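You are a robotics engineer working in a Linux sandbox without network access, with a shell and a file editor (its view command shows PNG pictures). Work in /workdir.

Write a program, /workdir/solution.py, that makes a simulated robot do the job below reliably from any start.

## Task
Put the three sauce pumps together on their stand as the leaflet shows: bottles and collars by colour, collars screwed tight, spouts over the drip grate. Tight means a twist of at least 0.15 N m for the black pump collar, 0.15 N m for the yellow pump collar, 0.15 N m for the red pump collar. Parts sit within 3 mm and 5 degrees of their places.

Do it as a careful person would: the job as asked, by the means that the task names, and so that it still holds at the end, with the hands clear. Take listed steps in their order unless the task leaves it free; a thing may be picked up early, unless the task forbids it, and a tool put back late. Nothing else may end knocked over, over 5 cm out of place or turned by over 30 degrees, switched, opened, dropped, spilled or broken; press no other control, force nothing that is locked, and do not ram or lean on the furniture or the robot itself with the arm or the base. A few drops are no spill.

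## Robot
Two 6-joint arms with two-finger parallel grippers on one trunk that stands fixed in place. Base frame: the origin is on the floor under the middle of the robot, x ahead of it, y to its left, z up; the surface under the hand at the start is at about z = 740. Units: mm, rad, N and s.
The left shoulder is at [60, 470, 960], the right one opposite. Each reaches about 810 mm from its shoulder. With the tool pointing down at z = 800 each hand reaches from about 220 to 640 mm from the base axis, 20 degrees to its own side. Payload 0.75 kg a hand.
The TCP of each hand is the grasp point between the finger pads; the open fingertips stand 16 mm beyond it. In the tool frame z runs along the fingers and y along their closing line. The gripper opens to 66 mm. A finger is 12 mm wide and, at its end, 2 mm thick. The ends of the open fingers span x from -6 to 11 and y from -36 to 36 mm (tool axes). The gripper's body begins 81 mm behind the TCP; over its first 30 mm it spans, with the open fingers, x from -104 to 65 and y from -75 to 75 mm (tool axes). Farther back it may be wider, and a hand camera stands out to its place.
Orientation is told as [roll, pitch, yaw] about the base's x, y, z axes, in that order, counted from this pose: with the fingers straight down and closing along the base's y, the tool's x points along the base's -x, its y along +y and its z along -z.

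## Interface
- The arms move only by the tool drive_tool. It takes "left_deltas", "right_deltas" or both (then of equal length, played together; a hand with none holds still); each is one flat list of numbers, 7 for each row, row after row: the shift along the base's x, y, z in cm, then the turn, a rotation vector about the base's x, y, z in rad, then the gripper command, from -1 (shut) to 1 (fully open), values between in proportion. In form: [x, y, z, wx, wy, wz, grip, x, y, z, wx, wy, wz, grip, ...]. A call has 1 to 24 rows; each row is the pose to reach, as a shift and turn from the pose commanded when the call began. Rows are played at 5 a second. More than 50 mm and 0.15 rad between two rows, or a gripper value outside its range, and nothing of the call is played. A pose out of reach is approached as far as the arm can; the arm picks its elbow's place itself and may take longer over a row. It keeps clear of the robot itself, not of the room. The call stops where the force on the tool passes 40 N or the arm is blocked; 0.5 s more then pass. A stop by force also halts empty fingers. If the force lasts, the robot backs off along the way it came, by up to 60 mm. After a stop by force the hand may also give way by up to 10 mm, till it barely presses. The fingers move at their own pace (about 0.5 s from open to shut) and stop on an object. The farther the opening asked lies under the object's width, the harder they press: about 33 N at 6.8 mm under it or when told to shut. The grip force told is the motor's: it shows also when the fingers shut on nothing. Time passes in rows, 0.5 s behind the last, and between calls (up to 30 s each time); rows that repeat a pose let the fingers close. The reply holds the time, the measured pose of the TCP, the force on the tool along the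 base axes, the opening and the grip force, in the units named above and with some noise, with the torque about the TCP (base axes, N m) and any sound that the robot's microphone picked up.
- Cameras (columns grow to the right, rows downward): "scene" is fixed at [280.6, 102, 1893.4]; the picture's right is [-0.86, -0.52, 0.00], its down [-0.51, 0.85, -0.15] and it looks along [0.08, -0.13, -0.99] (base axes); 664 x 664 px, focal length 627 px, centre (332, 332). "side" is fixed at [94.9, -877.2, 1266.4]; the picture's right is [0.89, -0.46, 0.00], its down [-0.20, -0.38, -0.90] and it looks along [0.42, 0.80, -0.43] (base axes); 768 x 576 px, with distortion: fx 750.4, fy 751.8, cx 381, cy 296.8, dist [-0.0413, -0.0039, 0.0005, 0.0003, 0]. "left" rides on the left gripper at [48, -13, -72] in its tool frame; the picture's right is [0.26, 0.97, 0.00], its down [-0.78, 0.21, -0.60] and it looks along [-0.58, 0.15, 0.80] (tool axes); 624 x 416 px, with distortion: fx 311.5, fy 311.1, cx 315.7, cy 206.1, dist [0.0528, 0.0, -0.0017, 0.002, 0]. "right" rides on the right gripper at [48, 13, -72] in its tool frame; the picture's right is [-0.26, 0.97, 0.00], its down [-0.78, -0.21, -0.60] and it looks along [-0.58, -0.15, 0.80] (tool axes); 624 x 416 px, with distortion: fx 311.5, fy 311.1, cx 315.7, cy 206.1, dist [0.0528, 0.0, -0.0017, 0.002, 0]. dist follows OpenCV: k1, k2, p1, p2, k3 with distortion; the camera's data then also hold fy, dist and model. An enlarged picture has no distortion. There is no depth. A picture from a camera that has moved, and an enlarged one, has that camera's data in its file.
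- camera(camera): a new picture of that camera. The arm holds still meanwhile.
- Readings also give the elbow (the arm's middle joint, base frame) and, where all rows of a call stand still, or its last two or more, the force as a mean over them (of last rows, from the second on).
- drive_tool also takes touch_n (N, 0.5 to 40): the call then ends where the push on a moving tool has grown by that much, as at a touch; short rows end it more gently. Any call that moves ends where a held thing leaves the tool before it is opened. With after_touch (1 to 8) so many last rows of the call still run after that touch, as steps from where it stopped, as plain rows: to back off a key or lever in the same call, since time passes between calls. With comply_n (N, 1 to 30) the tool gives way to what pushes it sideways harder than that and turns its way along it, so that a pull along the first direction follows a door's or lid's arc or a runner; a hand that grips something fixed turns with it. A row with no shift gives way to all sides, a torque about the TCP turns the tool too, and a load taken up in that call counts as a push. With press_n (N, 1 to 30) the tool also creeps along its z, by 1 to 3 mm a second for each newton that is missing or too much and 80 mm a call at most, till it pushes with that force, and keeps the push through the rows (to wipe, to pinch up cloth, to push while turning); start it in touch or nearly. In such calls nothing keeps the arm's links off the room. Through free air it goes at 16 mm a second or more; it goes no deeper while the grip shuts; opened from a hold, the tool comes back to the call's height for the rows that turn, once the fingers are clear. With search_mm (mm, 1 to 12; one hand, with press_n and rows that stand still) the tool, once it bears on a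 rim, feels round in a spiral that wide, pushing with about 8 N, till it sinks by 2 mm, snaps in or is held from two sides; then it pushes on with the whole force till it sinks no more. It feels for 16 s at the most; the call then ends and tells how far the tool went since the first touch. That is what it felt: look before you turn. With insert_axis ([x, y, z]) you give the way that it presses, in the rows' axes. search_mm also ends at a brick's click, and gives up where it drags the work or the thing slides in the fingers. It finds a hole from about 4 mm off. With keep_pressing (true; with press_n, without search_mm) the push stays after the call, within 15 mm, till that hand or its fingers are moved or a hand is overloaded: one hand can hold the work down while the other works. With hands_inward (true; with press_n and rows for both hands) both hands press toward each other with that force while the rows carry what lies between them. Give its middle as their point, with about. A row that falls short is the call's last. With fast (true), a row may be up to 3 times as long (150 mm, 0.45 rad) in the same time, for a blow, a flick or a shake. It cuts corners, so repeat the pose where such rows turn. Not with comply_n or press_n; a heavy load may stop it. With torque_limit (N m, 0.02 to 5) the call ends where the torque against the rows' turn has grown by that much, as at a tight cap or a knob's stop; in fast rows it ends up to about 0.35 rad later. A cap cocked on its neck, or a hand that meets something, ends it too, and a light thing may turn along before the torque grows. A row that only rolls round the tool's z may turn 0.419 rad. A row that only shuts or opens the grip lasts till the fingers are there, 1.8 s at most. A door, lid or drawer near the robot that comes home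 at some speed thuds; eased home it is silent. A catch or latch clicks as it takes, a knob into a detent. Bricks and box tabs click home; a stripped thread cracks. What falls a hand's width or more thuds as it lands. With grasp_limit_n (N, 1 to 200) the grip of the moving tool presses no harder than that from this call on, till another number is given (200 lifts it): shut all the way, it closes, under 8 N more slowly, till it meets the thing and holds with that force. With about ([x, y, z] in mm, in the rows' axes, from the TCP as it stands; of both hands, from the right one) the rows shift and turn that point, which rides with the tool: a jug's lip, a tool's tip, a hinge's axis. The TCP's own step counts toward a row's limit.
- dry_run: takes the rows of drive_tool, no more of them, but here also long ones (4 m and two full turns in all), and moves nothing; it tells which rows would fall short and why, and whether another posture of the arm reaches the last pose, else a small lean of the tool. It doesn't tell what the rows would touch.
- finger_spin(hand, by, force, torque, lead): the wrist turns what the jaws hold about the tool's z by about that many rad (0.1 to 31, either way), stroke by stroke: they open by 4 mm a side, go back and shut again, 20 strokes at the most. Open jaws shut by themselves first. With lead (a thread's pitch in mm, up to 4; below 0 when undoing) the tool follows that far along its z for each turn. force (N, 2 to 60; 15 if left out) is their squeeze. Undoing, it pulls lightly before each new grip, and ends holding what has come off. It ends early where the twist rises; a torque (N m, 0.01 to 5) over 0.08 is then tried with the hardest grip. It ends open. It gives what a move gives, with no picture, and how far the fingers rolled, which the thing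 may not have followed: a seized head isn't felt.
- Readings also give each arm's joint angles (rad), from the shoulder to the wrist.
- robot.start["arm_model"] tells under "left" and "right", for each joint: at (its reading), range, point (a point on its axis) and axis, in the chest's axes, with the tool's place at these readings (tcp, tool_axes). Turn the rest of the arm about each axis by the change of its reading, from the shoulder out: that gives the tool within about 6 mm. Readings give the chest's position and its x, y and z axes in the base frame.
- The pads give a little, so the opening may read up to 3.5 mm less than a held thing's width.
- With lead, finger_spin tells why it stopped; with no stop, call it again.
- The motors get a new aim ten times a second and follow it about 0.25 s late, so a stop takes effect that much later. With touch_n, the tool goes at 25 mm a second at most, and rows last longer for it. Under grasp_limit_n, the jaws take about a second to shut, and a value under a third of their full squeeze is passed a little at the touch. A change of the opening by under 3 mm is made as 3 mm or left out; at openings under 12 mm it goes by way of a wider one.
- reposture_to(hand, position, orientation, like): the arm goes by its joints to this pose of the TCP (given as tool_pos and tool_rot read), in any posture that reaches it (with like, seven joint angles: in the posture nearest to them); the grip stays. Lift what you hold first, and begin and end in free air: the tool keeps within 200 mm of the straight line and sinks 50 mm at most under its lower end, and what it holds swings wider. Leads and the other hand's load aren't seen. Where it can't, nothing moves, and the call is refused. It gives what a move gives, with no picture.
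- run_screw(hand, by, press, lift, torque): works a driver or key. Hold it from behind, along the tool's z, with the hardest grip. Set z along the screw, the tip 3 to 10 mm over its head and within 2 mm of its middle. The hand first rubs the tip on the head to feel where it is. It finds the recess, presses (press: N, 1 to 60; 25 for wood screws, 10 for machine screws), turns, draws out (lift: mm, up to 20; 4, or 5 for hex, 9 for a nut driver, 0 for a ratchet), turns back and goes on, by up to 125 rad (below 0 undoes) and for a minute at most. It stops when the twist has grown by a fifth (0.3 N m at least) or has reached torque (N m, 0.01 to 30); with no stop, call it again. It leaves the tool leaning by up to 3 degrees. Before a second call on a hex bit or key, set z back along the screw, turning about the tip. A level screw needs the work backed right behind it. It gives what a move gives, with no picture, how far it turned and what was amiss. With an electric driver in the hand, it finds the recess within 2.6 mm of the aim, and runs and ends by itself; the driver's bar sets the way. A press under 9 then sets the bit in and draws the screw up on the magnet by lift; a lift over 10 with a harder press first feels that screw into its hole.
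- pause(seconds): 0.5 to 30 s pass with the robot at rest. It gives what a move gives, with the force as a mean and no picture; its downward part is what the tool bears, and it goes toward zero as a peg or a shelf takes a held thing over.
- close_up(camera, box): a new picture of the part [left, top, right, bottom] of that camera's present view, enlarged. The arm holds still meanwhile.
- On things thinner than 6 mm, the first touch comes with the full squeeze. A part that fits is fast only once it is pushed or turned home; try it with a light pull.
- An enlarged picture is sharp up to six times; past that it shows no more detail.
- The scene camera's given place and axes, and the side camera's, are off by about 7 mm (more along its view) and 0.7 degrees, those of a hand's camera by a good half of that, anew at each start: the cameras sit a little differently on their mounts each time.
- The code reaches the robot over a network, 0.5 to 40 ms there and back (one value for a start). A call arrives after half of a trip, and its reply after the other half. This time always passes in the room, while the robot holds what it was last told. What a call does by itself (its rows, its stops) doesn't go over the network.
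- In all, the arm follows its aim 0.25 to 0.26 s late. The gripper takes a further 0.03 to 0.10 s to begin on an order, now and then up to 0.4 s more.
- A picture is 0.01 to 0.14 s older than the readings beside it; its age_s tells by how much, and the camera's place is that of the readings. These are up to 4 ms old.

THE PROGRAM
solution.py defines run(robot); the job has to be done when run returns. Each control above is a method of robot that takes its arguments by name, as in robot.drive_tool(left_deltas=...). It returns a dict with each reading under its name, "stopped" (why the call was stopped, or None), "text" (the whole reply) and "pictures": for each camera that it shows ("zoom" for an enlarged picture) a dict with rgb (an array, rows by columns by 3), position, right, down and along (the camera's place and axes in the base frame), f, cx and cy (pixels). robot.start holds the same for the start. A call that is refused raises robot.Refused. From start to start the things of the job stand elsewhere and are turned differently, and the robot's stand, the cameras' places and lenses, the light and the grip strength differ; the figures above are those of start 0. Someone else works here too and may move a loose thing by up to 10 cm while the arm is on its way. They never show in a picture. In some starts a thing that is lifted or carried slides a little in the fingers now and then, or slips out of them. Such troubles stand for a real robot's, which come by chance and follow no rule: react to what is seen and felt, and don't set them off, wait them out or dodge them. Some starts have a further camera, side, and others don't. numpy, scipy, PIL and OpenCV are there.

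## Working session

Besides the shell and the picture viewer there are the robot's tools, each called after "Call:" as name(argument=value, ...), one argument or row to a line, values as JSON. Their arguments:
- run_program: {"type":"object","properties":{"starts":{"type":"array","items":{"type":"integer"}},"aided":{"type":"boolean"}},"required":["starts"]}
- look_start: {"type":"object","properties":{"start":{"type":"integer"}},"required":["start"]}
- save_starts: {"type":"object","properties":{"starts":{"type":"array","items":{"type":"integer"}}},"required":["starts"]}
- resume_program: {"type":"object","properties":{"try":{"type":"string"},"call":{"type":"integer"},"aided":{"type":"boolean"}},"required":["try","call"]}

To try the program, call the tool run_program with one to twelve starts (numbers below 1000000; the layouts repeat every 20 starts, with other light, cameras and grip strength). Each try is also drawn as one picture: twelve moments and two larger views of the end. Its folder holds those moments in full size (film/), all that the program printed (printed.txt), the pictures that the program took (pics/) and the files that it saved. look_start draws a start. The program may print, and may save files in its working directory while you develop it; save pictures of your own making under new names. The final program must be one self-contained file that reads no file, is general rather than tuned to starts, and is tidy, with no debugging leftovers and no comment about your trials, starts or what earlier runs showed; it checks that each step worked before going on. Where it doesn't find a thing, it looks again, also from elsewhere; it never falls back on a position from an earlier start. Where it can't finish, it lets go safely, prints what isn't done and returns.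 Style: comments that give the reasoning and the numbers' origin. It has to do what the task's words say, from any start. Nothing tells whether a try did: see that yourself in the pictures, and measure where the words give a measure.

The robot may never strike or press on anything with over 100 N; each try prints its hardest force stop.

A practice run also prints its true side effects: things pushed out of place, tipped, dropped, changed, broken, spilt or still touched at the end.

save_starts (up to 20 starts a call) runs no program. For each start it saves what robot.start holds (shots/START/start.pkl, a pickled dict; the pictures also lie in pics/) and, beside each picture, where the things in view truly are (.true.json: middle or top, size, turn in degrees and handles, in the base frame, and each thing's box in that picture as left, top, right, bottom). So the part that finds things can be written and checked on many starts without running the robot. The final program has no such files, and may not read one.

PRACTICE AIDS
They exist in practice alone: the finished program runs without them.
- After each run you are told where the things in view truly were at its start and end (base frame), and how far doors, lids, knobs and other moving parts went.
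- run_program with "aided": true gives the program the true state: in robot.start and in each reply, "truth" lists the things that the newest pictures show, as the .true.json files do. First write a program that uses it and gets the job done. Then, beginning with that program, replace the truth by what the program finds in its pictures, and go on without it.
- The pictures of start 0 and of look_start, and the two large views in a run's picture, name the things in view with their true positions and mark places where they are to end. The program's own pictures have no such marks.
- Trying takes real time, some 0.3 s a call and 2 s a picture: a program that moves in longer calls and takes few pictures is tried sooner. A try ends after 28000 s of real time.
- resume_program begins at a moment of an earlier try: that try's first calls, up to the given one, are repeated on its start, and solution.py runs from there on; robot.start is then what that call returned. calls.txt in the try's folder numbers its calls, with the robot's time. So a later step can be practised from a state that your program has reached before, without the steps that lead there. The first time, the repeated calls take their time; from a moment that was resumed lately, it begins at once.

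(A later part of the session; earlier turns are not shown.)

Call:
run_program(
  starts=[0],
)

```text
start 0: the program ran to its end; ended at 20 s after 9 calls; force stops 0; side effects: none; picture: runs/003_start0/film.png
truly, at the start (base frame, mm): sauce stand middle [502.0, 7.0, 757.0], turned -91.0 degrees; black sauce bottle middle [572.0, 291.0, 799.0], turned -92.0 degrees; pump barrel middle [642.0, -202.0, 754.0], turned -56.0 degrees; pump spring middle [430.0, -352.0, 759.0], turned -127.0 degrees; pump head middle [379.0, -163.0, 752.0], turned -61.0 degrees; yellow sauce bottle middle [664.0, 252.0, 795.0], turned -102.0 degrees; pump barrel middle [623.0, -329.0, 757.0], turned -71.0 degrees; pump spring middle [280.0, -244.0, 746.0], turned -83.0 degrees; pump head middle [312.0, -326.0, 752.0], turned 69.0 degrees; red sauce bottle middle [599.0, 379.0, 799.0], turned 132.0 degrees; pump barrel middle [612.0, -424.0, 758.0], turned 17.0 degrees; pump spring middle [324.0, -268.0, 759.0], turned -80.0 degrees; pump head middle [448.0, -262.0, 755.0], turned 173.0 degrees; drip gutter middle [429.0, 344.0, 756.0], turned 91.0 degrees; drip grate middle [351.0, 300.0, 758.0], turned -92.0 degrees; black pump collar middle [491.0, 181.0, 760.0], turned -15.0 degrees
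truly, at the end (base frame, mm): sauce stand middle [502.0, 7.0, 757.0], turned -91.0 degrees; black sauce bottle middle [572.0, 291.0, 799.0], turned -92.0 degrees; pump barrel middle [642.0, -202.0, 754.0], turned -56.0 degrees; pump spring middle [430.0, -352.0, 759.0], turned -127.0 degrees; pump head middle [379.0, -163.0, 752.0], turned -61.0 degrees; yellow sauce bottle middle [664.0, 252.0, 795.0], turned -102.0 degrees; pump barrel middle [623.0, -329.0, 757.0], turned -71.0 degrees; pump spring middle [280.0, -244.0, 746.0], turned -83.0 degrees; pump head middle [312.0, -326.0, 752.0], turned 69.0 degrees; red sauce bottle middle [599.0, 379.0, 799.0], turned 132.0 degrees; pump barrel middle [612.0, -424.0, 758.0], turned 17.0 degrees; pump spring middle [324.0, -268.0, 759.0], turned -80.0 degrees; pump head middle [448.0, -262.0, 755.0], turned 173.0 degrees; drip gutter middle [429.0, 344.0, 756.0], turned 91.0 degrees; drip grate middle [351.0, 300.0, 758.0], turned -92.0 degrees; black pump collar middle [491.0, 181.0, 760.0], turned -15.0 degrees
 17.0
left_tool_pos: [619.7, 349.1, 941.2]
left_tool_rot: [0.012, 0.017, 0.501]
left_wrist_force: [-13.8, 2.0, -0.6]
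left_torque: [0.02, -0.07, 0.04]
left_width: 66.0
left_gripper_force: 0.1
left_joint angles: [0.211, 1.011, 0.0, 0.319, 0.003, 1.834, 0.712]
left_elbow: [339.1, 410.1, 1068.9]
left hand out of reach, approached as far as the arm can: row 9 (row 9: the arm is stretched; short by 3.0 mm and 0.0 rad)
right_tool_pos: [414.6, -295.6, 1028.6]
right_tool_rot: [-0.005, 0.009, 0.002]
right_wrist_force: [-2.0, -0.4, -0.1]
right_torque: [0.0, -0.06, -0.04]
right_width: 66.0
right_gripper_force: 0.0
right_joint angles: [0.457, 0.131, 0.0, 1.511, 0.0, 1.511, 0.456]
right_elbow: [148.1, -427.0, 1250.1]
left joints allow a turn about the tool's z of: [3.665, -2.269]
chest position: [-0.1, -0.1, 960.1]
chest axes: [[1.0, 0.0, 0.0], [0.0, 1.0, 0.0], [0.0, 0.0, 1.0]]
## back real 1.23 []
t: 18.8
left_tool_pos: [521.3, 352.4, 928.4]
left_tool_rot: [0.03, 0.036, 0.501]
left_wrist_force: [19.1, -3.7, 0.1]
left_torque: [0.11, 0.31, -0.04]
left_width: 66.0
left_gripper_force: 0.1
left_joint angles: [0.248, 0.489, 0.0, 1.314, 0.003, 1.386, 0.747]
left_elbow: [247.0, 421.9, 1197.0]
right_tool_pos: [414.6, -295.6, 1028.6]
right_tool_rot: [-0.005, 0.01, 0.002]
right_wrist_force: [-1.1, -0.3, -0.7]
right_torque: [0.05, -0.11, -0.02]
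right_width: 66.0
right_gripper_force: 0.0
right_joint angles: [0.457, 0.131, 0.0, 1.511, 0.0, 1.511, 0.456]
right_elbow: [148.1, -427.0, 1250.1]
left joints allow a turn about the tool's z of: [3.665, -2.269]
chest position: [-0.1, -0.1, 960.1]
chest axes: [[1.0, 0.0, 0.0], [0.0, 1.0, 0.0], [0.0, 0.0, 1.0]]
## shut real 1.24 []
t: 19.9
left_tool_pos: [519.6, 352.1, 928.5]
left_tool_rot: [0.03, 0.035, 0.501]
left_wrist_force: [15.1, -2.6, 0.4]
left_mean force: [16.7, -3.63, -0.24]
left_torque: [0.04, 0.33, 0.01]
left_width: 0.0
left_gripper_force: 22.9
left_joint angles: [0.25, 0.483, 0.0, 1.325, 0.003, 1.381, 0.749]
left_elbow: [246.2, 423.2, 1198.2]
right_tool_pos: [414.6, -295.6, 1028.6]
right_tool_rot: [-0.005, 0.01, 0.002]
right_wrist_force: [-1.8, 0.3, 0.0]
right_mean force: [-0.8, -0.35, -0.12]
right_torque: [0.04, -0.09, -0.03]
right_width: 66.0
right_gripper_force: 0.1
right_joint angles: [0.457, 0.131, 0.0, 1.511, 0.0, 1.511, 0.456]
right_elbow: [148.1, -427.0, 1250.1]
left joints allow a turn about the tool's z of: [3.665, -2.269]
chest position: [-0.1, -0.1, 960.1]
chest axes: [[1.0, 0.0, 0.0], [0.0, 1.0, 0.0], [0.0, 0.0, 1.0]]
```

```bash
cd /workdir; cat runs/002*/printed.txt | grep -v '^right_' | grep -v chest; cat runs/002*/calls.txt | cut -c1-200; ls runs/002*/ runs/002*/pics; which gcc g++ cc; pip list 2>/dev/null
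```

```text
cat: 'runs/002*/printed.txt': No such file or directory
cat: 'runs/002*/calls.txt': No such file or directory
ls: cannot access 'runs/002*/': No such file or directory
ls: cannot access 'runs/002*/pics': No such file or directory
which: no gcc in (/usr/local/sbin:/usr/local/bin:/usr/sbin:/usr/bin:/sbin:/bin)
which: no g++ in (/usr/local/sbin:/usr/local/bin:/usr/sbin:/usr/bin:/sbin:/bin)
which: no cc in (/usr/local/sbin:/usr/local/bin:/usr/sbin:/usr/bin:/sbin:/bin)
```

```bash
cd /workdir; cat runs/003*/printed.txt | grep -v '^right_' | grep -v chest | head -85; cat runs/003*/calls.txt | cut -c1-200; ls runs/003*/ runs/003*/pics; python3 -c "
import pkgutil; print([m.name for m in pkgutil.iter_modules() if 'site-packages' in str(m.module_finder.path)])"; python3 --version
```

```text
/workdir/runs/003_start0 ['.link', 'solution.py', 'printed.txt', 'pics'] True
## move real 2.47 []
t: 3.0
left_tool_pos: [326.0, 390.0, 1023.4]
left_tool_rot: [0.005, 0.024, -0.002]
left_wrist_force: [10.6, -3.8, 4.2]
left_torque: [0.14, 0.27, 0.02]
left_width: 66.0
left_gripper_force: 0.0
left_joint angles: [0.29, -0.243, 0.0, 1.957, 0.002, 1.454, 0.286]
left_elbow: [46.2, 474.1, 1265.9]
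left joints allow a turn about the tool's z of: [3.316, -2.793]
## pause real 5.78 []
t: 13.5
left_tool_pos: [325.3, 391.7, 1022.8]
left_tool_rot: [0.003, 0.023, 0.0]
left_wrist_force: [6.9, -0.9, 0.9]
left_mean force: [8.42, -3.17, 2.02]
left_torque: [0.11, 0.15, 0.01]
left_width: 66.0
left_gripper_force: 0.0
left_joint angles: [0.284, -0.248, 0.0, 1.962, 0.003, 1.45, 0.283]
left_elbow: [45.0, 474.1, 1265.0]
## cam real 1.42 ['left']
taken
## zoom real 0.75 ['zoom']
2.00 times; it has an f, cx and cy of its own
## dry real 0.27 []
left hand would fall short: row 3, 4 (row 3: the arm is stretched; short by 63.0 mm and 0.0 rad; no clear posture reaches the last pose from here)
dict_keys(['stopped', 'text', 'left hand would fall short', 'pictures'])
## repost real 1.06 []
t: 14.7
left_tool_pos: [395.0, 353.2, 946.6]
left_tool_rot: [0.01, 0.012, 0.497]
left_wrist_force: [-10.5, 4.3, -1.1]
left_torque: [0.18, 0.24, -0.06]
left_width: 66.0
left_gripper_force: 0.1
left_joint angles: [0.333, 0.065, 0.0, 1.88, 0.002, 1.215, 0.829]
left_elbow: [134.0, 444.3, 1256.0]
## far real 1.53 []
t: 17.0
left_tool_pos: [619.7, 349.1, 941.2]
left_tool_rot: [0.012, 0.017, 0.501]
left_wrist_force: [-13.8, 2.0, -0.6]
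left_torque: [0.02, -0.07, 0.04]
left_width: 66.0
left_gripper_force: 0.1
left_joint angles: [0.211, 1.011, 0.0, 0.319, 0.003, 1.834, 0.712]
left_elbow: [339.1, 410.1, 1068.9]
left hand out of reach, approached as far as the arm can: row 9 (row 9: the arm is stretched; short by 3.0 mm and 0.0 rad)
left joints allow a turn about the tool's z of: [3.665, -2.269]
## back real 1.23 []
t: 18.8
left_tool_pos: [521.3, 352.4, 928.4]
left_tool_rot: [0.03, 0.036, 0.501]
left_wrist_force: [19.1, -3.7, 0.1]
left_torque: [0.11, 0.31, -0.04]
left_width: 66.0
left_gripper_force: 0.1
left_joint angles: [0.248, 0.489, 0.0, 1.314, 0.003, 1.386, 0.747]
left_elbow: [247.0, 421.9, 1197.0]
left joints allow a turn about the tool's z of: [3.665, -2.269]
## shut real 1.24 []
t: 19.9
left_tool_pos: [519.6, 352.1, 928.5]
left_tool_rot: [0.03, 0.035, 0.501]
left_wrist_force: [15.1, -2.6, 0.4]
left_mean force: [16.7, -3.63, -0.24]
left_torque: [0.04, 0.33, 0.01]
left_width: 0.0
left_gripper_force: 22.9
left_joint angles: [0.25, 0.483, 0.0, 1.325, 0.003, 1.381, 0.749]
left_elbow: [246.2, 423.2, 1198.2]
left joints allow a turn about the tool's z of: [3.665, -2.269]
1 3.0 s drive_tool
2 13.5 s pause
3 13.5 s camera
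4 13.5 s close_up
5 13.6 s dry_run
6 14.7 s reposture_to
7 17.0 s drive_tool
8 18.8 s drive_tool
9 19.9 s drive_tool
runs/003_start0/:
calls.txt
film
film.png
pics
printed.txt
solution.py

runs/003_start0/pics:
000_left.json
000_left.png
000_right.json
000_right.png
000_scene.json
000_scene.png
000_side.json
000_side.png
004_left.json
004_left.png
005_zoom.json
005_zoom.png
['OpenGL', 'PIL', 'absl', 'etils', 'fsspec', 'glfw', 'importlib_resources', 'mujoco', 'numpy', 'scipy', 'typing_extensions', 'zipp']
Python 3.13.15
```

```bash
cd /workdir
cat > dev/kin.py <<'E'
import numpy as np
from scipy.spatial.transform import Rotation as Rot
DOWN=np.diag([-1.,1.,-1.])
def rv(w): return Rot.from_rotvec(w).as_matrix()
def logr(R): return Rot.from_matrix(R).as_rotvec()
def rx(a): c,s=np.cos(a),np.sin(a); return np.array([[1,0,0],[0,c,-s],[0,s,c]])
def ry(a): c,s=np.cos(a),np.sin(a); return np.array([[c,0,s],[0,1,0],[-s,0,c]])
def rz(a): c,s=np.cos(a),np.sin(a); return np.array([[c,-s,0],[s,c,0],[0,0,1]])
def pose(R=np.eye(3),p=(0,0,0)):
    T=np.eye(4);T[:3,:3]=R;T[:3,3]=p;return T
def inv(T): return pose(T[:3,:3].T,-T[:3,:3].T@T[:3,3])
def rpy(o): return rz(o[2])@ry(o[1])@rx(o[0])@DOWN
def read(r,h): return pose(rpy(r[h+'_tool_rot']),r[h+'_tool_pos'])
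SH={'left':np.array([60,470,960.]),'right':np.array([60,-470,960.])}
UP=np.array([59.55,0,300.]);FORE=300.;HAND=199.8
TOOL=ry(np.pi/2)
def joints(r,h):
    q=np.array(r[h+'_joint angles'])[[0,1,3,4,5,6]]
    return q*([-1,1,1,-1,1,-1] if h=='left' else 1)
def fk(h,q):
    R=rz(q[0])@ry(q[1]); p=SH[h]+R@UP
    R=R@ry(q[2]-np.pi/2); p=p+R[:,0]*FORE
    R=R@rx(q[3])@ry(q[4])@rx(q[5]); p=p+R[:,0]*HAND
    return pose(R@TOOL,p)
def ik(h,T,flip=False):
    w=T[:3,3]-T[:3,2]*HAND-SH[h]
    q1=np.arctan2(w[1],w[0]); r=np.hypot(w[0],w[1]); d=np.hypot(r,w[2]); L=np.linalg.norm(UP)
    if d>L+FORE-1: return None
    a=np.arccos((L*L+d*d-FORE**2)/(2*L*d)); el=np.arctan2(w[2],r)+a
    q2=np.arctan2(UP[2],UP[0])-el
    pitch=np.arctan2(-(w[2]-L*np.sin(el)),r-L*np.cos(el))
    M=(rz(q1)@ry(pitch)).T@T[:3,:3]@TOOL.T
    s=-1 if flip else 1
    q5=s*np.arccos(np.clip(M[0,0],-1,1)); q4=np.arctan2(s*M[1,0],-s*M[2,0]); q6=np.arctan2(s*M[0,1],s*M[0,2])
    return np.array([q1,q2,pitch-q2+np.pi/2,q4,q5,q6])
E
cat > solution.py <<'E'
import sys,pickle,time; sys.path.insert(0,'/workdir/dev')
from kin import *
def run(robot):
    rng=np.random.default_rng(1)
    log=[]; last=robot.start; n=[0]
    cmd={h:read(last,h) for h in SH}
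    def go(tg,hold=0):
        nonlocal last
        # joint interpolation
        qs={h:(ik(h,cmd[h]),ik(h,tg[h])) for h in tg}
        N=max(max(int(np.linalg.norm(tg[h][:3,3]-cmd[h][:3,3])/30)+1,int(np.abs(qs[h][0]-qs[h][1]).sum()/0.11)+1) for h in tg)
        path=[{h:fk(h,qs[h][0]+(qs[h][1]-qs[h][0])*i/N) for h in tg} for i in range(1,N+1)]
        path+=[path[-1]]*hold
        for k in range(0,len(path),24):
            seg=path[k:k+24]
            kw={h+'_deltas':[float(x) for P in seg for x in [*((P[h][:3,3]-cmd[h][:3,3])/10),*logr(P[h][:3,:3]@cmd[h][:3,:3].T),1]] for h in tg}
            r=robot.drive_tool(**kw); n[0]+=1
            for h in tg: cmd[h]=seg[-1][h]
            if r['stopped'] or 'reach' in r['text']: print(r['text'])
            log.append(dict(n=n[0],cmd={h:cmd[h].copy() for h in tg},r={k:v for k,v in r.items() if k!='pictures'}))
        last=r
    def cam(h):
        robot.camera(camera=h); n[0]+=1
        log.append(dict(n=n[0],cam=h))
    go({h:pose(DOWN,[250,s*480,1050]) for h,s in (('left',1),('right',-1))})
    for b in ([0,0,664,664],):
        robot.camera(camera='scene'); n[0]+=1
    P=robot.start['pictures']['scene']
    def proj(p):
        d=np.array(p)-P['position']; z=d@P['along']; return P['cx']+P['f']*d@P['right']/z,P['cy']+P['f']*d@P['down']/z
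    u,v=proj([830,0,830]); u=np.clip(u,150,514); v=np.clip(v,150,514)
    robot.close_up(camera='scene',box=[u-150,v-150,u+150,v+150]); n[0]+=1
    for i in range(22):
        tg={}
        for h,s in (('left',1),('right',-1)):
            while 1:
                p=np.array([rng.uniform(330,600),s*rng.uniform(130,420),rng.uniform(930,1050)])
                az=np.arctan2(-p[1],830-p[0])+rng.uniform(-.4,.4)
                R=rz(az)@ry(-rng.uniform(0,.8))@rx(rng.uniform(-.4,.4))@DOWN@rz(rng.uniform(-.4,.4))
                q=ik(h,pose(R,p))
                if q is not None and .4<q[4]<2 and abs(q[3])<1.7 and abs(q[5])<2.6 and q[2]>.35: break
            tg[h]=pose(R,p)
        go(tg); cam('left'); cam('right')
        if i%3==0:
            for k in range(6):
                d=rng.normal(size=3)*[2,4,8][k%3]
                go({h:pose(cmd[h][:3,:3],cmd[h][:3,3]+d) for h in tg})
            cam('left'); cam('right')
    pickle.dump(log,open('log.pkl','wb'))
E
```

```text
(no output)
```

Call:
run_program(
  starts=[8,9],
)

```text
start 8: the program ran to its end; ended at 201 s after 150 calls; force stops 0; side effects: none; picture: runs/004_start8/film.png
truly, at the start (base frame, mm): sauce stand middle [516.0, 35.0, 757.0], turned -97.0 degrees; black sauce bottle middle [659.0, 328.0, 799.0], turned -162.0 degrees; pump barrel middle [656.0, -234.0, 757.0], turned -152.0 degrees; pump spring middle [498.0, -140.0, 759.0], turned -84.0 degrees; pump head middle [350.0, -173.0, 753.0], turned 56.0 degrees; yellow sauce bottle middle [646.0, 223.0, 799.0], turned 105.0 degrees; pump barrel middle [683.0, -377.0, 753.0], turned 127.0 degrees; pump spring middle [392.0, -117.0, 751.0], turned -15.0 degrees; pump head middle [436.0, -246.0, 755.0], turned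 6.0 degrees; red sauce bottle middle [699.0, 460.0, 796.0], turned 52.0 degrees; pump barrel middle [633.0, -311.0, 757.0], turned 18.0 degrees; pump spring middle [431.0, -190.0, 759.0], turned 68.0 degrees; pump head middle [492.0, -354.0, 777.0], turned -89.0 degrees; drip gutter middle [460.0, 340.0, 756.0], turned -90.0 degrees; drip grate middle [382.0, 282.0, 758.0], turned 86.0 degrees; black pump collar middle [526.0, 221.0, 760.0], turned -94.0 degrees
truly, at the end (base frame, mm): sauce stand middle [516.0, 35.0, 757.0], turned -97.0 degrees; black sauce bottle middle [659.0, 328.0, 799.0], turned -162.0 degrees; pump barrel middle [656.0, -234.0, 757.0], turned -152.0 degrees; pump spring middle [498.0, -140.0, 759.0], turned -84.0 degrees; pump head middle [350.0, -173.0, 753.0], turned 56.0 degrees; yellow sauce bottle middle [646.0, 223.0, 799.0], turned 105.0 degrees; pump barrel middle [683.0, -377.0, 753.0], turned 127.0 degrees; pump spring middle [392.0, -117.0, 751.0], turned -15.0 degrees; pump head middle [436.0, -246.0, 755.0], turned 6.0 degrees; red sauce bottle middle [699.0, 460.0, 796.0], turned 52.0 degrees; pump barrel middle [633.0, -311.0, 757.0], turned 18.0 degrees; pump spring middle [431.0, -190.0, 759.0], turned 68.0 degrees; pump head middle [492.0, -354.0, 777.0], turned -89.0 degrees; drip gutter middle [460.0, 340.0, 756.0], turned -90.0 degrees; drip grate middle [382.0, 282.0, 758.0], turned 86.0 degrees; black pump collar middle [526.0, 221.0, 760.0], turned -94.0 degrees

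start 9: the program ran to its end; ended at 198 s after 150 calls; force stops 0; side effects: none; picture: runs/004_start9/film.png
truly, at the start (base frame, mm): sauce stand middle [500.0, 40.0, 757.0], turned -90.0 degrees; black sauce bottle middle [624.0, 328.0, 799.0], turned -89.0 degrees; pump barrel middle [607.0, -208.0, 757.0], turned -7.0 degrees; pump spring middle [430.0, -107.0, 746.0], turned 179.0 degrees; pump head middle [389.0, -370.0, 750.0], turned -177.0 degrees; yellow sauce bottle middle [624.0, 245.0, 799.0], turned 163.0 degrees; pump barrel middle [614.0, -324.0, 757.0], turned -105.0 degrees; pump spring middle [302.0, -130.0, 759.0], turned 64.0 degrees; pump head middle [375.0, -217.0, 757.0], turned 122.0 degrees; red sauce bottle middle [667.0, 446.0, 795.0], turned -135.0 degrees; pump barrel middle [637.0, -263.0, 753.0], turned -63.0 degrees; pump spring middle [315.0, -181.0, 759.0], turned 87.0 degrees; pump head middle [389.0, -60.0, 747.0], turned -107.0 degrees; drip gutter middle [420.0, 444.0, 756.0], turned 90.0 degrees; drip grate middle [352.0, 345.0, 758.0], turned -90.0 degrees; black pump collar middle [421.0, 256.0, 760.0], turned 92.0 degrees
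truly, at the end (base frame, mm): sauce stand middle [500.0, 40.0, 757.0], turned -90.0 degrees; black sauce bottle middle [624.0, 328.0, 799.0], turned -89.0 degrees; pump barrel middle [607.0, -208.0, 757.0], turned -7.0 degrees; pump spring middle [430.0, -107.0, 746.0], turned 179.0 degrees; pump head middle [389.0, -370.0, 750.0], turned -177.0 degrees; yellow sauce bottle middle [624.0, 245.0, 799.0], turned 163.0 degrees; pump barrel middle [614.0, -324.0, 757.0], turned -105.0 degrees; pump spring middle [302.0, -130.0, 759.0], turned 64.0 degrees; pump head middle [375.0, -217.0, 757.0], turned 122.0 degrees; red sauce bottle middle [667.0, 446.0, 795.0], turned -135.0 degrees; pump barrel middle [637.0, -263.0, 753.0], turned -63.0 degrees; pump spring middle [315.0, -181.0, 759.0], turned 87.0 degrees; pump head middle [389.0, -60.0, 747.0], turned -107.0 degrees; drip gutter middle [420.0, 444.0, 756.0], turned 90.0 degrees; drip grate middle [352.0, 345.0, 758.0], turned -90.0 degrees; black pump collar middle [421.0, 256.0, 760.0], turned 92.0 degrees
```

```bash
cd /workdir; ls runs; ls -la --time-style=full-iso runs/*start8 runs/*start9
```

```text
001_start0
003_start0
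004_start8
004_start9
runs/004_start8:
total 1284
drwxr-xr-x 4 agent agent    4096 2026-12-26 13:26:14.854304558 +0000 .
drwxr-xr-x 6 agent agent    4096 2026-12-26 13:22:21.138294700 +0000 ..
-rw-r--r-- 1 agent agent    3017 1970-01-01 00:00:00.000000000 +0000 calls.txt
drwxr-xr-x 2 agent agent    4096 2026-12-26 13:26:14.838304557 +0000 film
-rw-r--r-- 1 agent agent 1086708 1970-01-01 00:00:00.000000000 +0000 film.png
-rw-r--r-- 1 agent agent  199283 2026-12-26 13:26:03.209135308 +0000 log.pkl
drwxr-xr-x 2 agent agent    4096 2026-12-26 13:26:03.196200929 +0000 pics
-rw-r--r-- 1 agent agent       0 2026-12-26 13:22:20.591411060 +0000 printed.txt
-rw-r--r-- 1 agent agent    2475 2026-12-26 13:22:20.102918440 +0000 solution.py

runs/004_start9:
total 1256
drwxr-xr-x 4 agent agent    4096 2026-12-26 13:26:13.314304493 +0000 .
drwxr-xr-x 6 agent agent    4096 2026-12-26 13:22:21.138294700 +0000 ..
-rw-r--r-- 1 agent agent    3014 1970-01-01 00:00:00.000000000 +0000 calls.txt
drwxr-xr-x 2 agent agent    4096 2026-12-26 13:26:13.298304492 +0000 film
-rw-r--r-- 1 agent agent 1059889 1970-01-01 00:00:00.000000000 +0000 film.png
-rw-r--r-- 1 agent agent  199184 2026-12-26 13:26:01.064271024 +0000 log.pkl
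drwxr-xr-x 2 agent agent    4096 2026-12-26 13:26:01.051344415 +0000 pics
-rw-r--r-- 1 agent agent       0 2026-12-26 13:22:21.654325620 +0000 printed.txt
-rw-r--r-- 1 agent agent    2475 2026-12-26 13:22:21.145507076 +0000 solution.py
```

```bash
cd /workdir; cat > dev/an1.py <<'E'
import sys,pickle; sys.path.insert(0,'dev')
from kin import *
np.set_printoptions(precision=1,suppress=True,linewidth=160)
log=pickle.load(open(sys.argv[1]+'/log.pkl','rb'))
h=sys.argv[2]; prev=None; k=0
for e in log:
    if 'cmd' not in e: continue
    qc=ik(h,e['cmd'][h]); T=read(e['r'],h); qm=ik(h,T); qj=joints(e['r'],h)
    if prev is not None and k<30: print(e['n'],'dcmd',(qc-prev[0])*1e3,'dmeas',(qm-prev[1])*1e3,'err',(qc-qm)*1e3, 'fk',(fk(h,qj)-T)[:3,3] if k<4 else '')
    prev=qc,qm; k+=1
E
python3 dev/an1.py runs/004_start8 left; python3 - <<'E'
import cv2,glob,numpy as np
fs=sorted(glob.glob('/workdir/runs/004_start8/pics/*left.png'))[1:13:3]+sorted(glob.glob('/workdir/runs/004_start8/pics/*right.png'))[1:8:4]
ims=[cv2.imread(f) for f in fs]
cv2.imwrite('/workdir/pics/a.png',np.vstack([np.hstack(ims[i:i+2]) for i in (0,2,4)]))
E
```

```text
2 dcmd [ 462.2 -382.7  458.8    0.1  -81.9  461.4] dmeas [ 483.3 -386.4  450.9  -11.6  -68.3  480.3] err [-26.3 -13.8  31.   19.9 -32.8 -25.4] fk [-0.3  0.2 -0. ]
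5 dcmd [-135.1  675.2 -282.2 -183.2 -592.   703.2] dmeas [-147.4  650.3 -253.  -179.4 -586.   687.8] err [-14.   11.1   1.8  16.  -38.7 -10. ] fk [0.2 0.2 0.5]
8 dcmd [ 3.  -3.3  4.1 -0.8 -0.3  3.5] dmeas [-0.1  1.5 -2.4 -0.8 -1.1  5.1] err [-11.    6.3   8.3  16.  -38.  -11.6] fk [-0.5 -0.4 -0.5]
9 dcmd [-8.7 -1.5  5.7  1.5 -5.6 -8.6] dmeas [-3.9  0.   0.5 -1.5 -3.5  0. ] err [-15.7   4.7  13.4  19.  -40.  -20.2] fk 
10 dcmd [ -5.9 -11.4 -22.    5.1  31.8 -13.5] dmeas [ -5.9  -0.5  -8.6   3.6  21.7 -14.2] err [-15.7  -6.1   0.   20.5 -29.9 -19.5] fk 
11 dcmd [-14.   12.1  -2.6   2.1 -11.7 -13.2] dmeas [-14.5  -0.1  -3.2   2.9  -4.7 -14. ] err [-15.2   6.1   0.7  19.8 -36.9 -18.7] fk 
12 dcmd [-4.7 -2.5  0.3  1.3  1.4 -5.6] dmeas [-2.6  0.4 -2.   0.7  1.1 -3.1] err [-17.3   3.1   3.   20.4 -36.6 -21.1] fk 
13 dcmd [ 45.8  11.2  16.9 -13.6 -20.   55.9] dmeas [ 36.9   4.1   2.9  -9.4 -18.3  46.7] err [ -8.3  10.2  17.   16.2 -38.3 -12. ] fk 
16 dcmd [-115.4  246.9 -642.6 -190.6  396.   -83.1] dmeas [-111.5  258.9 -631.7 -189.4  380.6  -88.2] err [-12.2  -1.8   6.   15.  -22.8  -6.9] fk 
19 dcmd [-270.   -65.2  205.2  107.9 -515.2 -312.2] dmeas [-268.2  -32.5  196.4   92.6 -509.3 -293.4] err [-14.  -34.6  14.8  30.3 -28.7 -25.6] fk 
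20 dcmd [-45.  -10.9  34.2  18.  -85.9 -52. ] dmeas [-43.9 -13.6  38.   14.8 -87.1 -46.3] err [-15.1 -31.8  11.   33.5 -27.4 -31.4] fk 
23 dcmd [  69.8 -344.9  369.2   12.8  210.6 -115.8] dmeas [  64.1 -355.6  363.7   23.4  202.2 -128.2] err [ -9.3 -21.1  16.4  22.9 -19.  -19. ] fk 
24 dcmd [  49.4 -244.3  261.5    9.1  149.2  -82. ] dmeas [  54.4 -256.1  263.1    9.   149.9  -79.9] err [-14.3  -9.3  14.8  23.  -19.7 -21.1] fk 
27 dcmd [ 7.1 -0.2  2.5 -1.9 -0.7  8. ] dmeas [10.8 -0.7  2.  -3.2  2.4  6.6] err [-18.   -8.8  15.3  24.3 -22.8 -19.7] fk 
28 dcmd [-10.  -16.8  20.9   2.   -6.2  -9.4] dmeas [ -3.  -16.   19.2  -1.4  -0.6  -2.2] err [-25.   -9.6  17.   27.6 -28.4 -27. ] fk 
29 dcmd [ 14.3  27.6  20.1  -8.9 -43.2  27.5] dmeas [  7.5   0.1  23.9  -7.4 -41.4  21.4] err [-18.2  17.9  13.2  26.1 -30.2 -20.9] fk 
30 dcmd [  3.1 -10.8   5.   -0.    6.3   1.7] dmeas [ 3.4  0.2  6.6  1.7 -1.5  2. ] err [-18.5   6.9  11.7  24.3 -22.4 -21.2] fk 
31 dcmd [-3.6 -9.6  2.3  1.7  6.2 -5.7] dmeas [-4.3 -0.2 -0.2  4.9  7.6 -8.2] err [-17.8  -2.4  14.2  21.1 -23.8 -18.7] fk 
32 dcmd [30.6  2.1 -8.9 -6.4 13.7 30.5] dmeas [26.2  0.3 -0.3 -2.3 13.2 25.2] err [-13.4  -0.6   5.6  17.  -23.3 -13.4] fk 
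35 dcmd [-388.4  122.5   28.8  106.5 -432.6   89.6] dmeas [-381.9  101.    24.6   83.8 -424.3  113.9] err [-19.9  21.    9.7  39.7 -31.6 -37.7] fk 
38 dcmd [ 642.8  201.5 -228.1  -32.2  624.   851. ] dmeas [ 632.7  220.4 -231.4   -5.6  635.7  816.5] err [ -9.9   2.   13.1  13.1 -43.2  -3.2] fk 
39 dcmd [26.8  8.4 -9.5 -1.3 26.  35.5] dmeas [26.1  4.3 -5.8 -0.  21.5 40.8] err [ -9.2   6.1   9.4  11.8 -38.7  -8.5] fk 
42 dcmd [ -38.7  566.8 -851.6 -251.9  217.1 -488.6] dmeas [ -34.   573.5 -844.3 -254.6  205.4 -492.7] err [-13.8  -0.5   2.2  14.5 -27.   -4.3] fk 
45 dcmd [  0.3  12.8 -21.7   0.1   8.3  -3.4] dmeas [ -0.3  13.2 -23.6  -1.2   8.3  -3. ] err [-13.2  -1.    4.1  15.7 -27.   -4.7] fk 
46 dcmd [ -2.8  10.  -14.3  -0.1   2.8  -4.4] dmeas [ -3.5  13.5 -17.8   0.9   3.8  -5.7] err [-12.6  -4.5   7.5  14.7 -28.   -3.4] fk 
47 dcmd [  4.9  16.8   1.6   0.2 -14.8  12. ] dmeas [ 0.4 16.3 -2.  -0.6 -7.   5.8] err [ -8.1  -4.   11.1  15.5 -35.8   2.9] fk 
48 dcmd [-1.9  8.6 -8.1 -0.1 -1.3 -1.5] dmeas [-0.2  9.4 -7.3 -0.2 -0.6  0.3] err [ -9.8  -4.8  10.4  15.6 -36.5   1.1] fk 
49 dcmd [ -3.6 -17.4   8.8  -0.1   6.4  -6.9] dmeas [-0.2  0.9 -1.7 -0.   0.6 -0.4] err [-13.2 -23.2  20.8  15.5 -30.6  -5.3] fk 
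50 dcmd [  0.7 -32.5 113.7  -1.7 -73.8  34.1] dmeas [ -0.1 -12.9 114.1  -1.9 -70.   27.4] err [-12.4 -42.8  20.5  15.7 -34.5   1.4] fk 
```

View /workdir/pics/a.png

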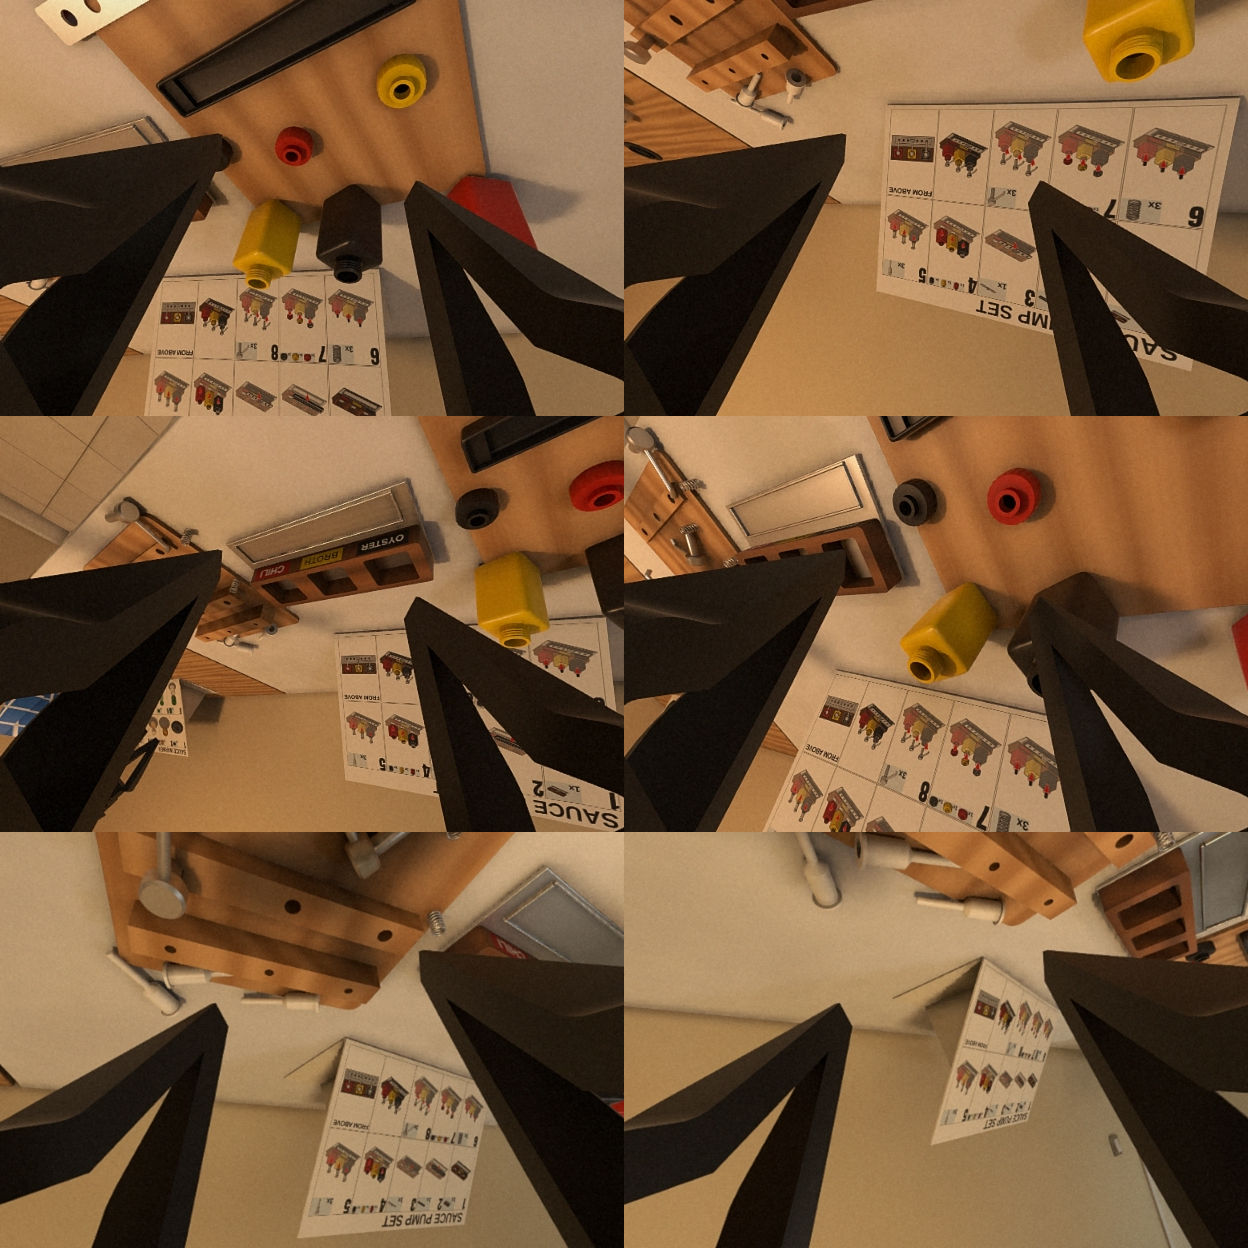

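```bash
cd /workdir; cat > dev/an1.py <<'E'
import sys,pickle; sys.path.insert(0,'dev')
from kin import *
np.set_printoptions(precision=1,suppress=True,linewidth=160)
for run in ('runs/004_start8','runs/004_start9'):
  log=pickle.load(open(run+'/log.pkl','rb'))
  for h in SH:
    E=[];prev=None
    for e in log:
        if 'cmd' not in e: continue
        C=e['cmd'][h];qc=ik(h,C); T=read(e['r'],h); qm=ik(h,T); qj=joints(e['r'],h)
        E.append(np.r_[(C-T)[:3,3],1e3*logr(C[:3,:3]@T[:3,:3].T),(qc-qm)*1e3,1e3*logr(fk(h,qj)[:3,:3]@T[:3,:3].T)])
    E=np.array(E)
    print(run,h,'\n first',E[0],'\n 2nd  ',E[1],'\n mean',E.mean(0),'\n std ',E.std(0),'\n last',E[-10:].mean(0))
print(log[0]['r']['text'][:300]); print(log[1]['r']['text'][:300])
E
python3 dev/an1.py
```

```text
runs/004_start8 left 
 first [ -2.3   1.   -1.6   2.2 -15.7   2.1  -5.2 -17.5  23.1   8.2 -19.1  -6.5  -0.7   0.4  -2.9] 
 2nd   [ -0.7  -1.1  -6.7  21.  -14.   -0.1 -26.3 -13.8  31.   19.9 -32.8 -25.4   0.9  -0.1  -0.9] 
 mean [  1.9  -2.   -0.8  10.4 -22.3   3.9 -11.9  -0.4   4.6  23.3 -21.1 -19.5   0.6   0.6  -0.8] 
 std  [ 2.1  1.4  5.8  7.3 13.7  4.2  4.7 17.9 13.5 11.4 15.8 15.5  1.   1.1  1. ] 
 last [  1.9  -1.7  -0.8   9.2 -18.6   1.4  -9.8  -0.1   2.9  19.  -16.  -10.1   0.3   1.   -1.2]
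runs/004_start8 right 
 first [ -3.8  -1.7   0.1  -1.3  -6.1  -1.6  -0.2 -17.2  16.1  -2.9  -4.4   1.5   0.1   0.8  -0.1] 
 2nd   [ -3.6   0.   -4.4 -10.   -2.   -2.    9.2 -14.5  24.   -9.9 -12.   10.9   0.3   2.7   0.3] 
 mean [  1.4   0.6   3.7  -7.5 -22.6 -10.    9.3  -9.1   4.4 -23.7 -19.   23.6  -0.7   0.3   0.4] 
 std  [ 1.9  1.4  7.4  9.2 13.5  4.5  3.5 17.  11.1 12.3 14.3 15.3  0.9  1.   0.9] 
 last [  1.2   0.5   0.1  -9.6 -19.4  -6.9  11.   -7.    6.1 -12.6 -21.7  13.   -0.6   0.5   0.2]
runs/004_start9 left 
 first [ -1.8   0.8  -0.2   1.3 -15.5   2.   -4.2 -15.5  15.3   6.5 -13.9  -5.7  -0.7  -0.3  -1.5] 
 2nd   [ -1.2  -0.8  -5.5  16.  -14.    1.9 -19.4 -15.1  27.9  14.9 -27.9 -20.8   0.8   1.3  -1.6] 
 mean [  1.6  -1.6  -0.    7.  -21.5   4.2  -9.6  -2.4   5.   19.2 -19.9 -16.6   0.6   0.5  -1. ] 
 std  [ 2.   1.3  5.8  7.8 13.6  4.4  4.3 17.1 11.7  8.5 13.3 12.8  1.   1.2  1.1] 
 last [  1.2  -1.3  -0.7   6.8 -16.    2.5  -8.2  -2.2   5.8  15.9 -15.   -9.7   0.8   0.2  -0.9]
runs/004_start9 right 
 first [ -3.3  -2.2  -0.9  -5.7  -7.9  -1.9   0.3 -16.2  18.4  -7.3  -8.5   2.5   0.8   2.2  -0.2] 
 2nd   [ -3.9  -0.7  -4.6 -12.   -2.   -3.    7.5 -15.5  25.3 -11.9 -12.5  10.2   0.1  -1.4   1.3] 
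 mean [  1.5   0.4   3.3  -8.8 -22.8 -10.2   9.2  -8.6   4.9 -24.4 -20.5  23.4  -0.9   0.2   0.7] 
 std  [ 2.   1.7  7.4  9.2 13.3  4.4  4.7 16.7 11.6 12.3 15.2 14.7  0.8  1.1  1.1] 
 last [  1.4   1.   -0.5 -11.4 -20.2  -9.2  13.7  -6.3   6.8 -15.1 -26.   18.   -1.    0.3   0.6]
t: 5.5
left_tool_pos: [323.2, 372.6, 1085.1]
left_tool_rot: [0.0, 0.019, -0.002]
left_wrist_force: [9.4, -4.1, 6.4]
left_torque: [0.19, 0.37, 0.01]
left_width: 66.0
left_gripper_force: 0.0
left_joint angles: [0.349, -0.246, 0.0, 1.752, 0.007, 1.653, 0.346]
left_elbow: [46.0, 475.0, 1265.0]
right_too
t: 8.8
left_tool_pos: [251.2, 480.8, 1055.5]
left_tool_rot: [-0.016, 0.014, -0.002]
left_wrist_force: [6.3, -0.2, 5.8]
left_torque: [0.05, 0.39, 0.02]
left_width: 66.0
left_gripper_force: 0.0
left_joint angles: [-0.07, -0.548, 0.0, 2.093, 0.014, 1.613, -0.073]
left_elbow: [-44.9, 463.0, 1247.0]
righ
```

```bash
cd /workdir; cat > dev/an2.py <<'E'
import sys,pickle,json,glob,cv2; sys.path.insert(0,'dev')
from kin import *
from scipy.optimize import least_squares
np.set_printoptions(precision=1,suppress=True,linewidth=160)
run=sys.argv[1]
log=pickle.load(open(run+'/log.pkl','rb'))
def load(f):
    j=json.load(open(f[:-3]+'json')); j['im']=cv2.imread(f); j['T']=pose(np.array([j['right'],j['down'],j['along']]).T,j['position'])
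    u,s,v=np.linalg.svd(j['T'][:3,:3]); j['T'][:3,:3]=u@v
    j['K']=np.array([[j['f'],0,j['cx']],[0,j.get('fy',j['f']),j['cy']],[0,0,1]]); j['D']=np.array(j.get('dist',[0,0,0,0,0]),float); return j
ref=load(glob.glob(run+'/pics/*zoom.png')[0])
sift=cv2.SIFT_create(contrastThreshold=0.02)
def g(im): return cv2.normalize(cv2.cvtColor(im,cv2.COLOR_BGR2GRAY),None,0,255,cv2.NORM_MINMAX)
kr,dr=sift.detectAndCompute(g(ref['im']),None)
views=[]; lastr=None
for e in log:
    if 'r' in e: lastr=e['r']; continue
    c=load(f"{run}/pics/{e['n']:03d}_{e['cam']}.png"); c['h']=e['cam']; c['r']=lastr; c['n']=e['n']
    im=cv2.undistort(c['im'],c['K'],c['D'])
    k,d=sift.detectAndCompute(g(im),None)
    m=[a for a,b in cv2.BFMatcher().knnMatch(d,dr,2) if a.distance<.85*b.distance]
    if len(m)<12: continue
    a=np.array([kr[x.trainIdx].pt for x in m]); b=np.array([k[x.queryIdx].pt for x in m])
    H,ok=cv2.findHomography(a,b,cv2.USAC_MAGSAC,2.0,maxIters=20000)
    if H is None or ok.sum()<14: continue
    # dense refinement with LK on the warped picture
    G=g(ref['im']); 
    for it in range(2):
        W=cv2.warpPerspective(g(im),H,G.shape[::-1],flags=cv2.WARP_INVERSE_MAP|cv2.INTER_CUBIC)
        Gb=cv2.GaussianBlur(G,(0,0),1.2)
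        pts=cv2.goodFeaturesToTrack(Gb,400,0.05,8).reshape(-1,2)
        A=[];B=[]
        for p in pts.astype(int):
            x,y=p
            if min(x,y)<20 or max(x,y)>643: continue
            t=Gb[y-12:y+13,x-12:x+13]; s=cv2.matchTemplate(W[y-18:y+19,x-18:x+19],t,cv2.TM_CCOEFF_NORMED)
            j,i=np.unravel_index(s.argmax(),s.shape)
            if s[j,i]<.8 or min(i,j)<1 or max(i,j)>11: continue
            dx=.5*(s[j,i-1]-s[j,i+1])/(s[j,i-1]-2*s[j,i]+s[j,i+1]); dy=.5*(s[j-1,i]-s[j+1,i])/(s[j-1,i]-2*s[j,i]+s[j+1,i])
            A.append(p);B.append([x+i-6+dx,y+j-6+dy])
        if len(A)<25: break
        A=np.array(A,float);B=cv2.perspectiveTransform(np.array(B)[None],H)[0]
        H,ok=cv2.findHomography(A,B,cv2.RANSAC,0.7)
    if len(A)<25 or ok.sum()<50: continue
    c['a']=A[ok[:,0]>0];c['b']=B[ok[:,0]>0]; views.append(c)
print(len(views),[len(v['a']) for v in views])
def pts3(a,pl):
    d=np.c_[(a-ref['K'][:2,2])/ref['f'],np.ones(len(a))]@ref['T'][:3,:3].T
    n=np.array([-np.sin(pl[0])*np.cos(pl[1]),-np.sin(pl[0])*np.sin(pl[1]),np.cos(pl[0])]); o=ref['T'][:3,3]
    return o+d*(((np.array([pl[2],0,840])-o)@n)/(d@n))[:,None]
def camT(v,x): return pose(rv(x[:3]/1000)@v['T'][:3,:3],v['T'][:3,3]+x[3:6])
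def res(x):
    out=[]
    for i,v in enumerate(views):
        T=camT(v,x[3+6*i:9+6*i]); P=(pts3(v['a'],x)-T[:3,3])@T[:3,:3]
        out+=[((P[:,:2]/P[:,2:])*np.diag(v['K'])[:2]+v['K'][:2,2]-v['b']).ravel(),x[3+6*i:9+6*i]/[300,300,300,100,100,100]]
    return np.concatenate(out)
x=np.r_[.9,0,850,np.zeros(6*len(views))]
s=least_squares(res,x,x_scale='jac',max_nfev=40); x=s.x
print(x[:3],np.sqrt(np.mean(s.fun**2)))
out=[]
for i,v in enumerate(views):
    T=camT(v,x[3+6*i:9+6*i]); Tr=read(v['r'],v['h']); Tt=T@inv(v['T'])@Tr
    out.append(dict(h=v['h'],n=v['n'],true=Tt,read=Tr,q=ik(v['h'],Tr),N=len(v['a']),r=v['r']))
pickle.dump(out,open(run+'/poses.pkl','wb'))
for h in SH:
  for o in out:
    if o['h']==h: print(h,o['n'],o['N'],'q',o['q'],'dp',(o['true']-o['read'])[:3,3],'dr',np.degrees(logr(o['true'][:3,:3]@o['read'][:3,:3].T)),'dq',np.degrees(ik(h,o['true'])-o['q']))
E
time python3 dev/an2.py runs/004_start8
```

```text
Traceback (most recent call last):
  File "/workdir/dev/an2.py", line 18, in <module>
    c=load(f"{run}/pics/{e['n']:03d}_{e['cam']}.png"); c['h']=e['cam']; c['r']=lastr; c['n']=e['n']
  File "/workdir/dev/an2.py", line 8, in load
    j=json.load(open(f[:-3]+'json')); j['im']=cv2.imread(f); j['T']=pose(np.array([j['right'],j['down'],j['along']]).T,j['position'])
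                ~~~~^^^^^^^^^^^^^^^
FileNotFoundError: [Errno 2] No such file or directory: 'runs/004_start8/pics/006_left.json'

real	0m0.602s
user	0m0.672s
sys	0m0.148s
```

```bash
cd /workdir; ls runs/004_start8/pics | grep png | tr '\n' ' '; head -12 runs/004_start8/calls.txt; du -sh runs; df -h /workdir
```

```text
000_left.png 000_right.png 000_scene.png 000_side.png 004_scene.png 005_zoom.png 008_left.png 009_right.png 016_left.png 017_right.png 020_left.png 021_right.png 025_left.png 026_right.png 030_left.png 031_right.png 039_left.png 040_right.png 043_left.png 044_right.png 048_left.png 049_right.png 052_left.png 053_right.png 060_left.png 061_right.png 065_left.png 066_right.png 069_left.png 070_right.png 074_left.png 075_right.png 083_left.png 084_right.png 087_left.png 088_right.png 092_left.png 093_right.png 097_left.png 098_right.png 106_left.png 107_right.png 111_left.png 112_right.png 118_left.png 119_right.png 122_left.png 123_right.png 131_left.png 132_right.png 136_left.png 137_right.png 139_left.png 140_right.png 144_left.png 145_right.png 152_left.png 153_right.png 157_left.png 158_right.png 162_left.png 163_right.png 166_left.png 167_right.png 175_left.png 176_right.png 1 5.4 s drive_tool
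2 9.3 s drive_tool
3 9.3 s camera
4 9.3 s close_up
5 14.7 s drive_tool
6 14.7 s camera
7 14.7 s camera
8 15.4 s drive_tool
9 16.2 s drive_tool
10 16.9 s drive_tool
11 17.6 s drive_tool
12 18.3 s drive_tool
74M	runs
Filesystem      Size  Used Avail Use% Mounted on
/dev/vda        252G  1.6G   80G   2% /
```

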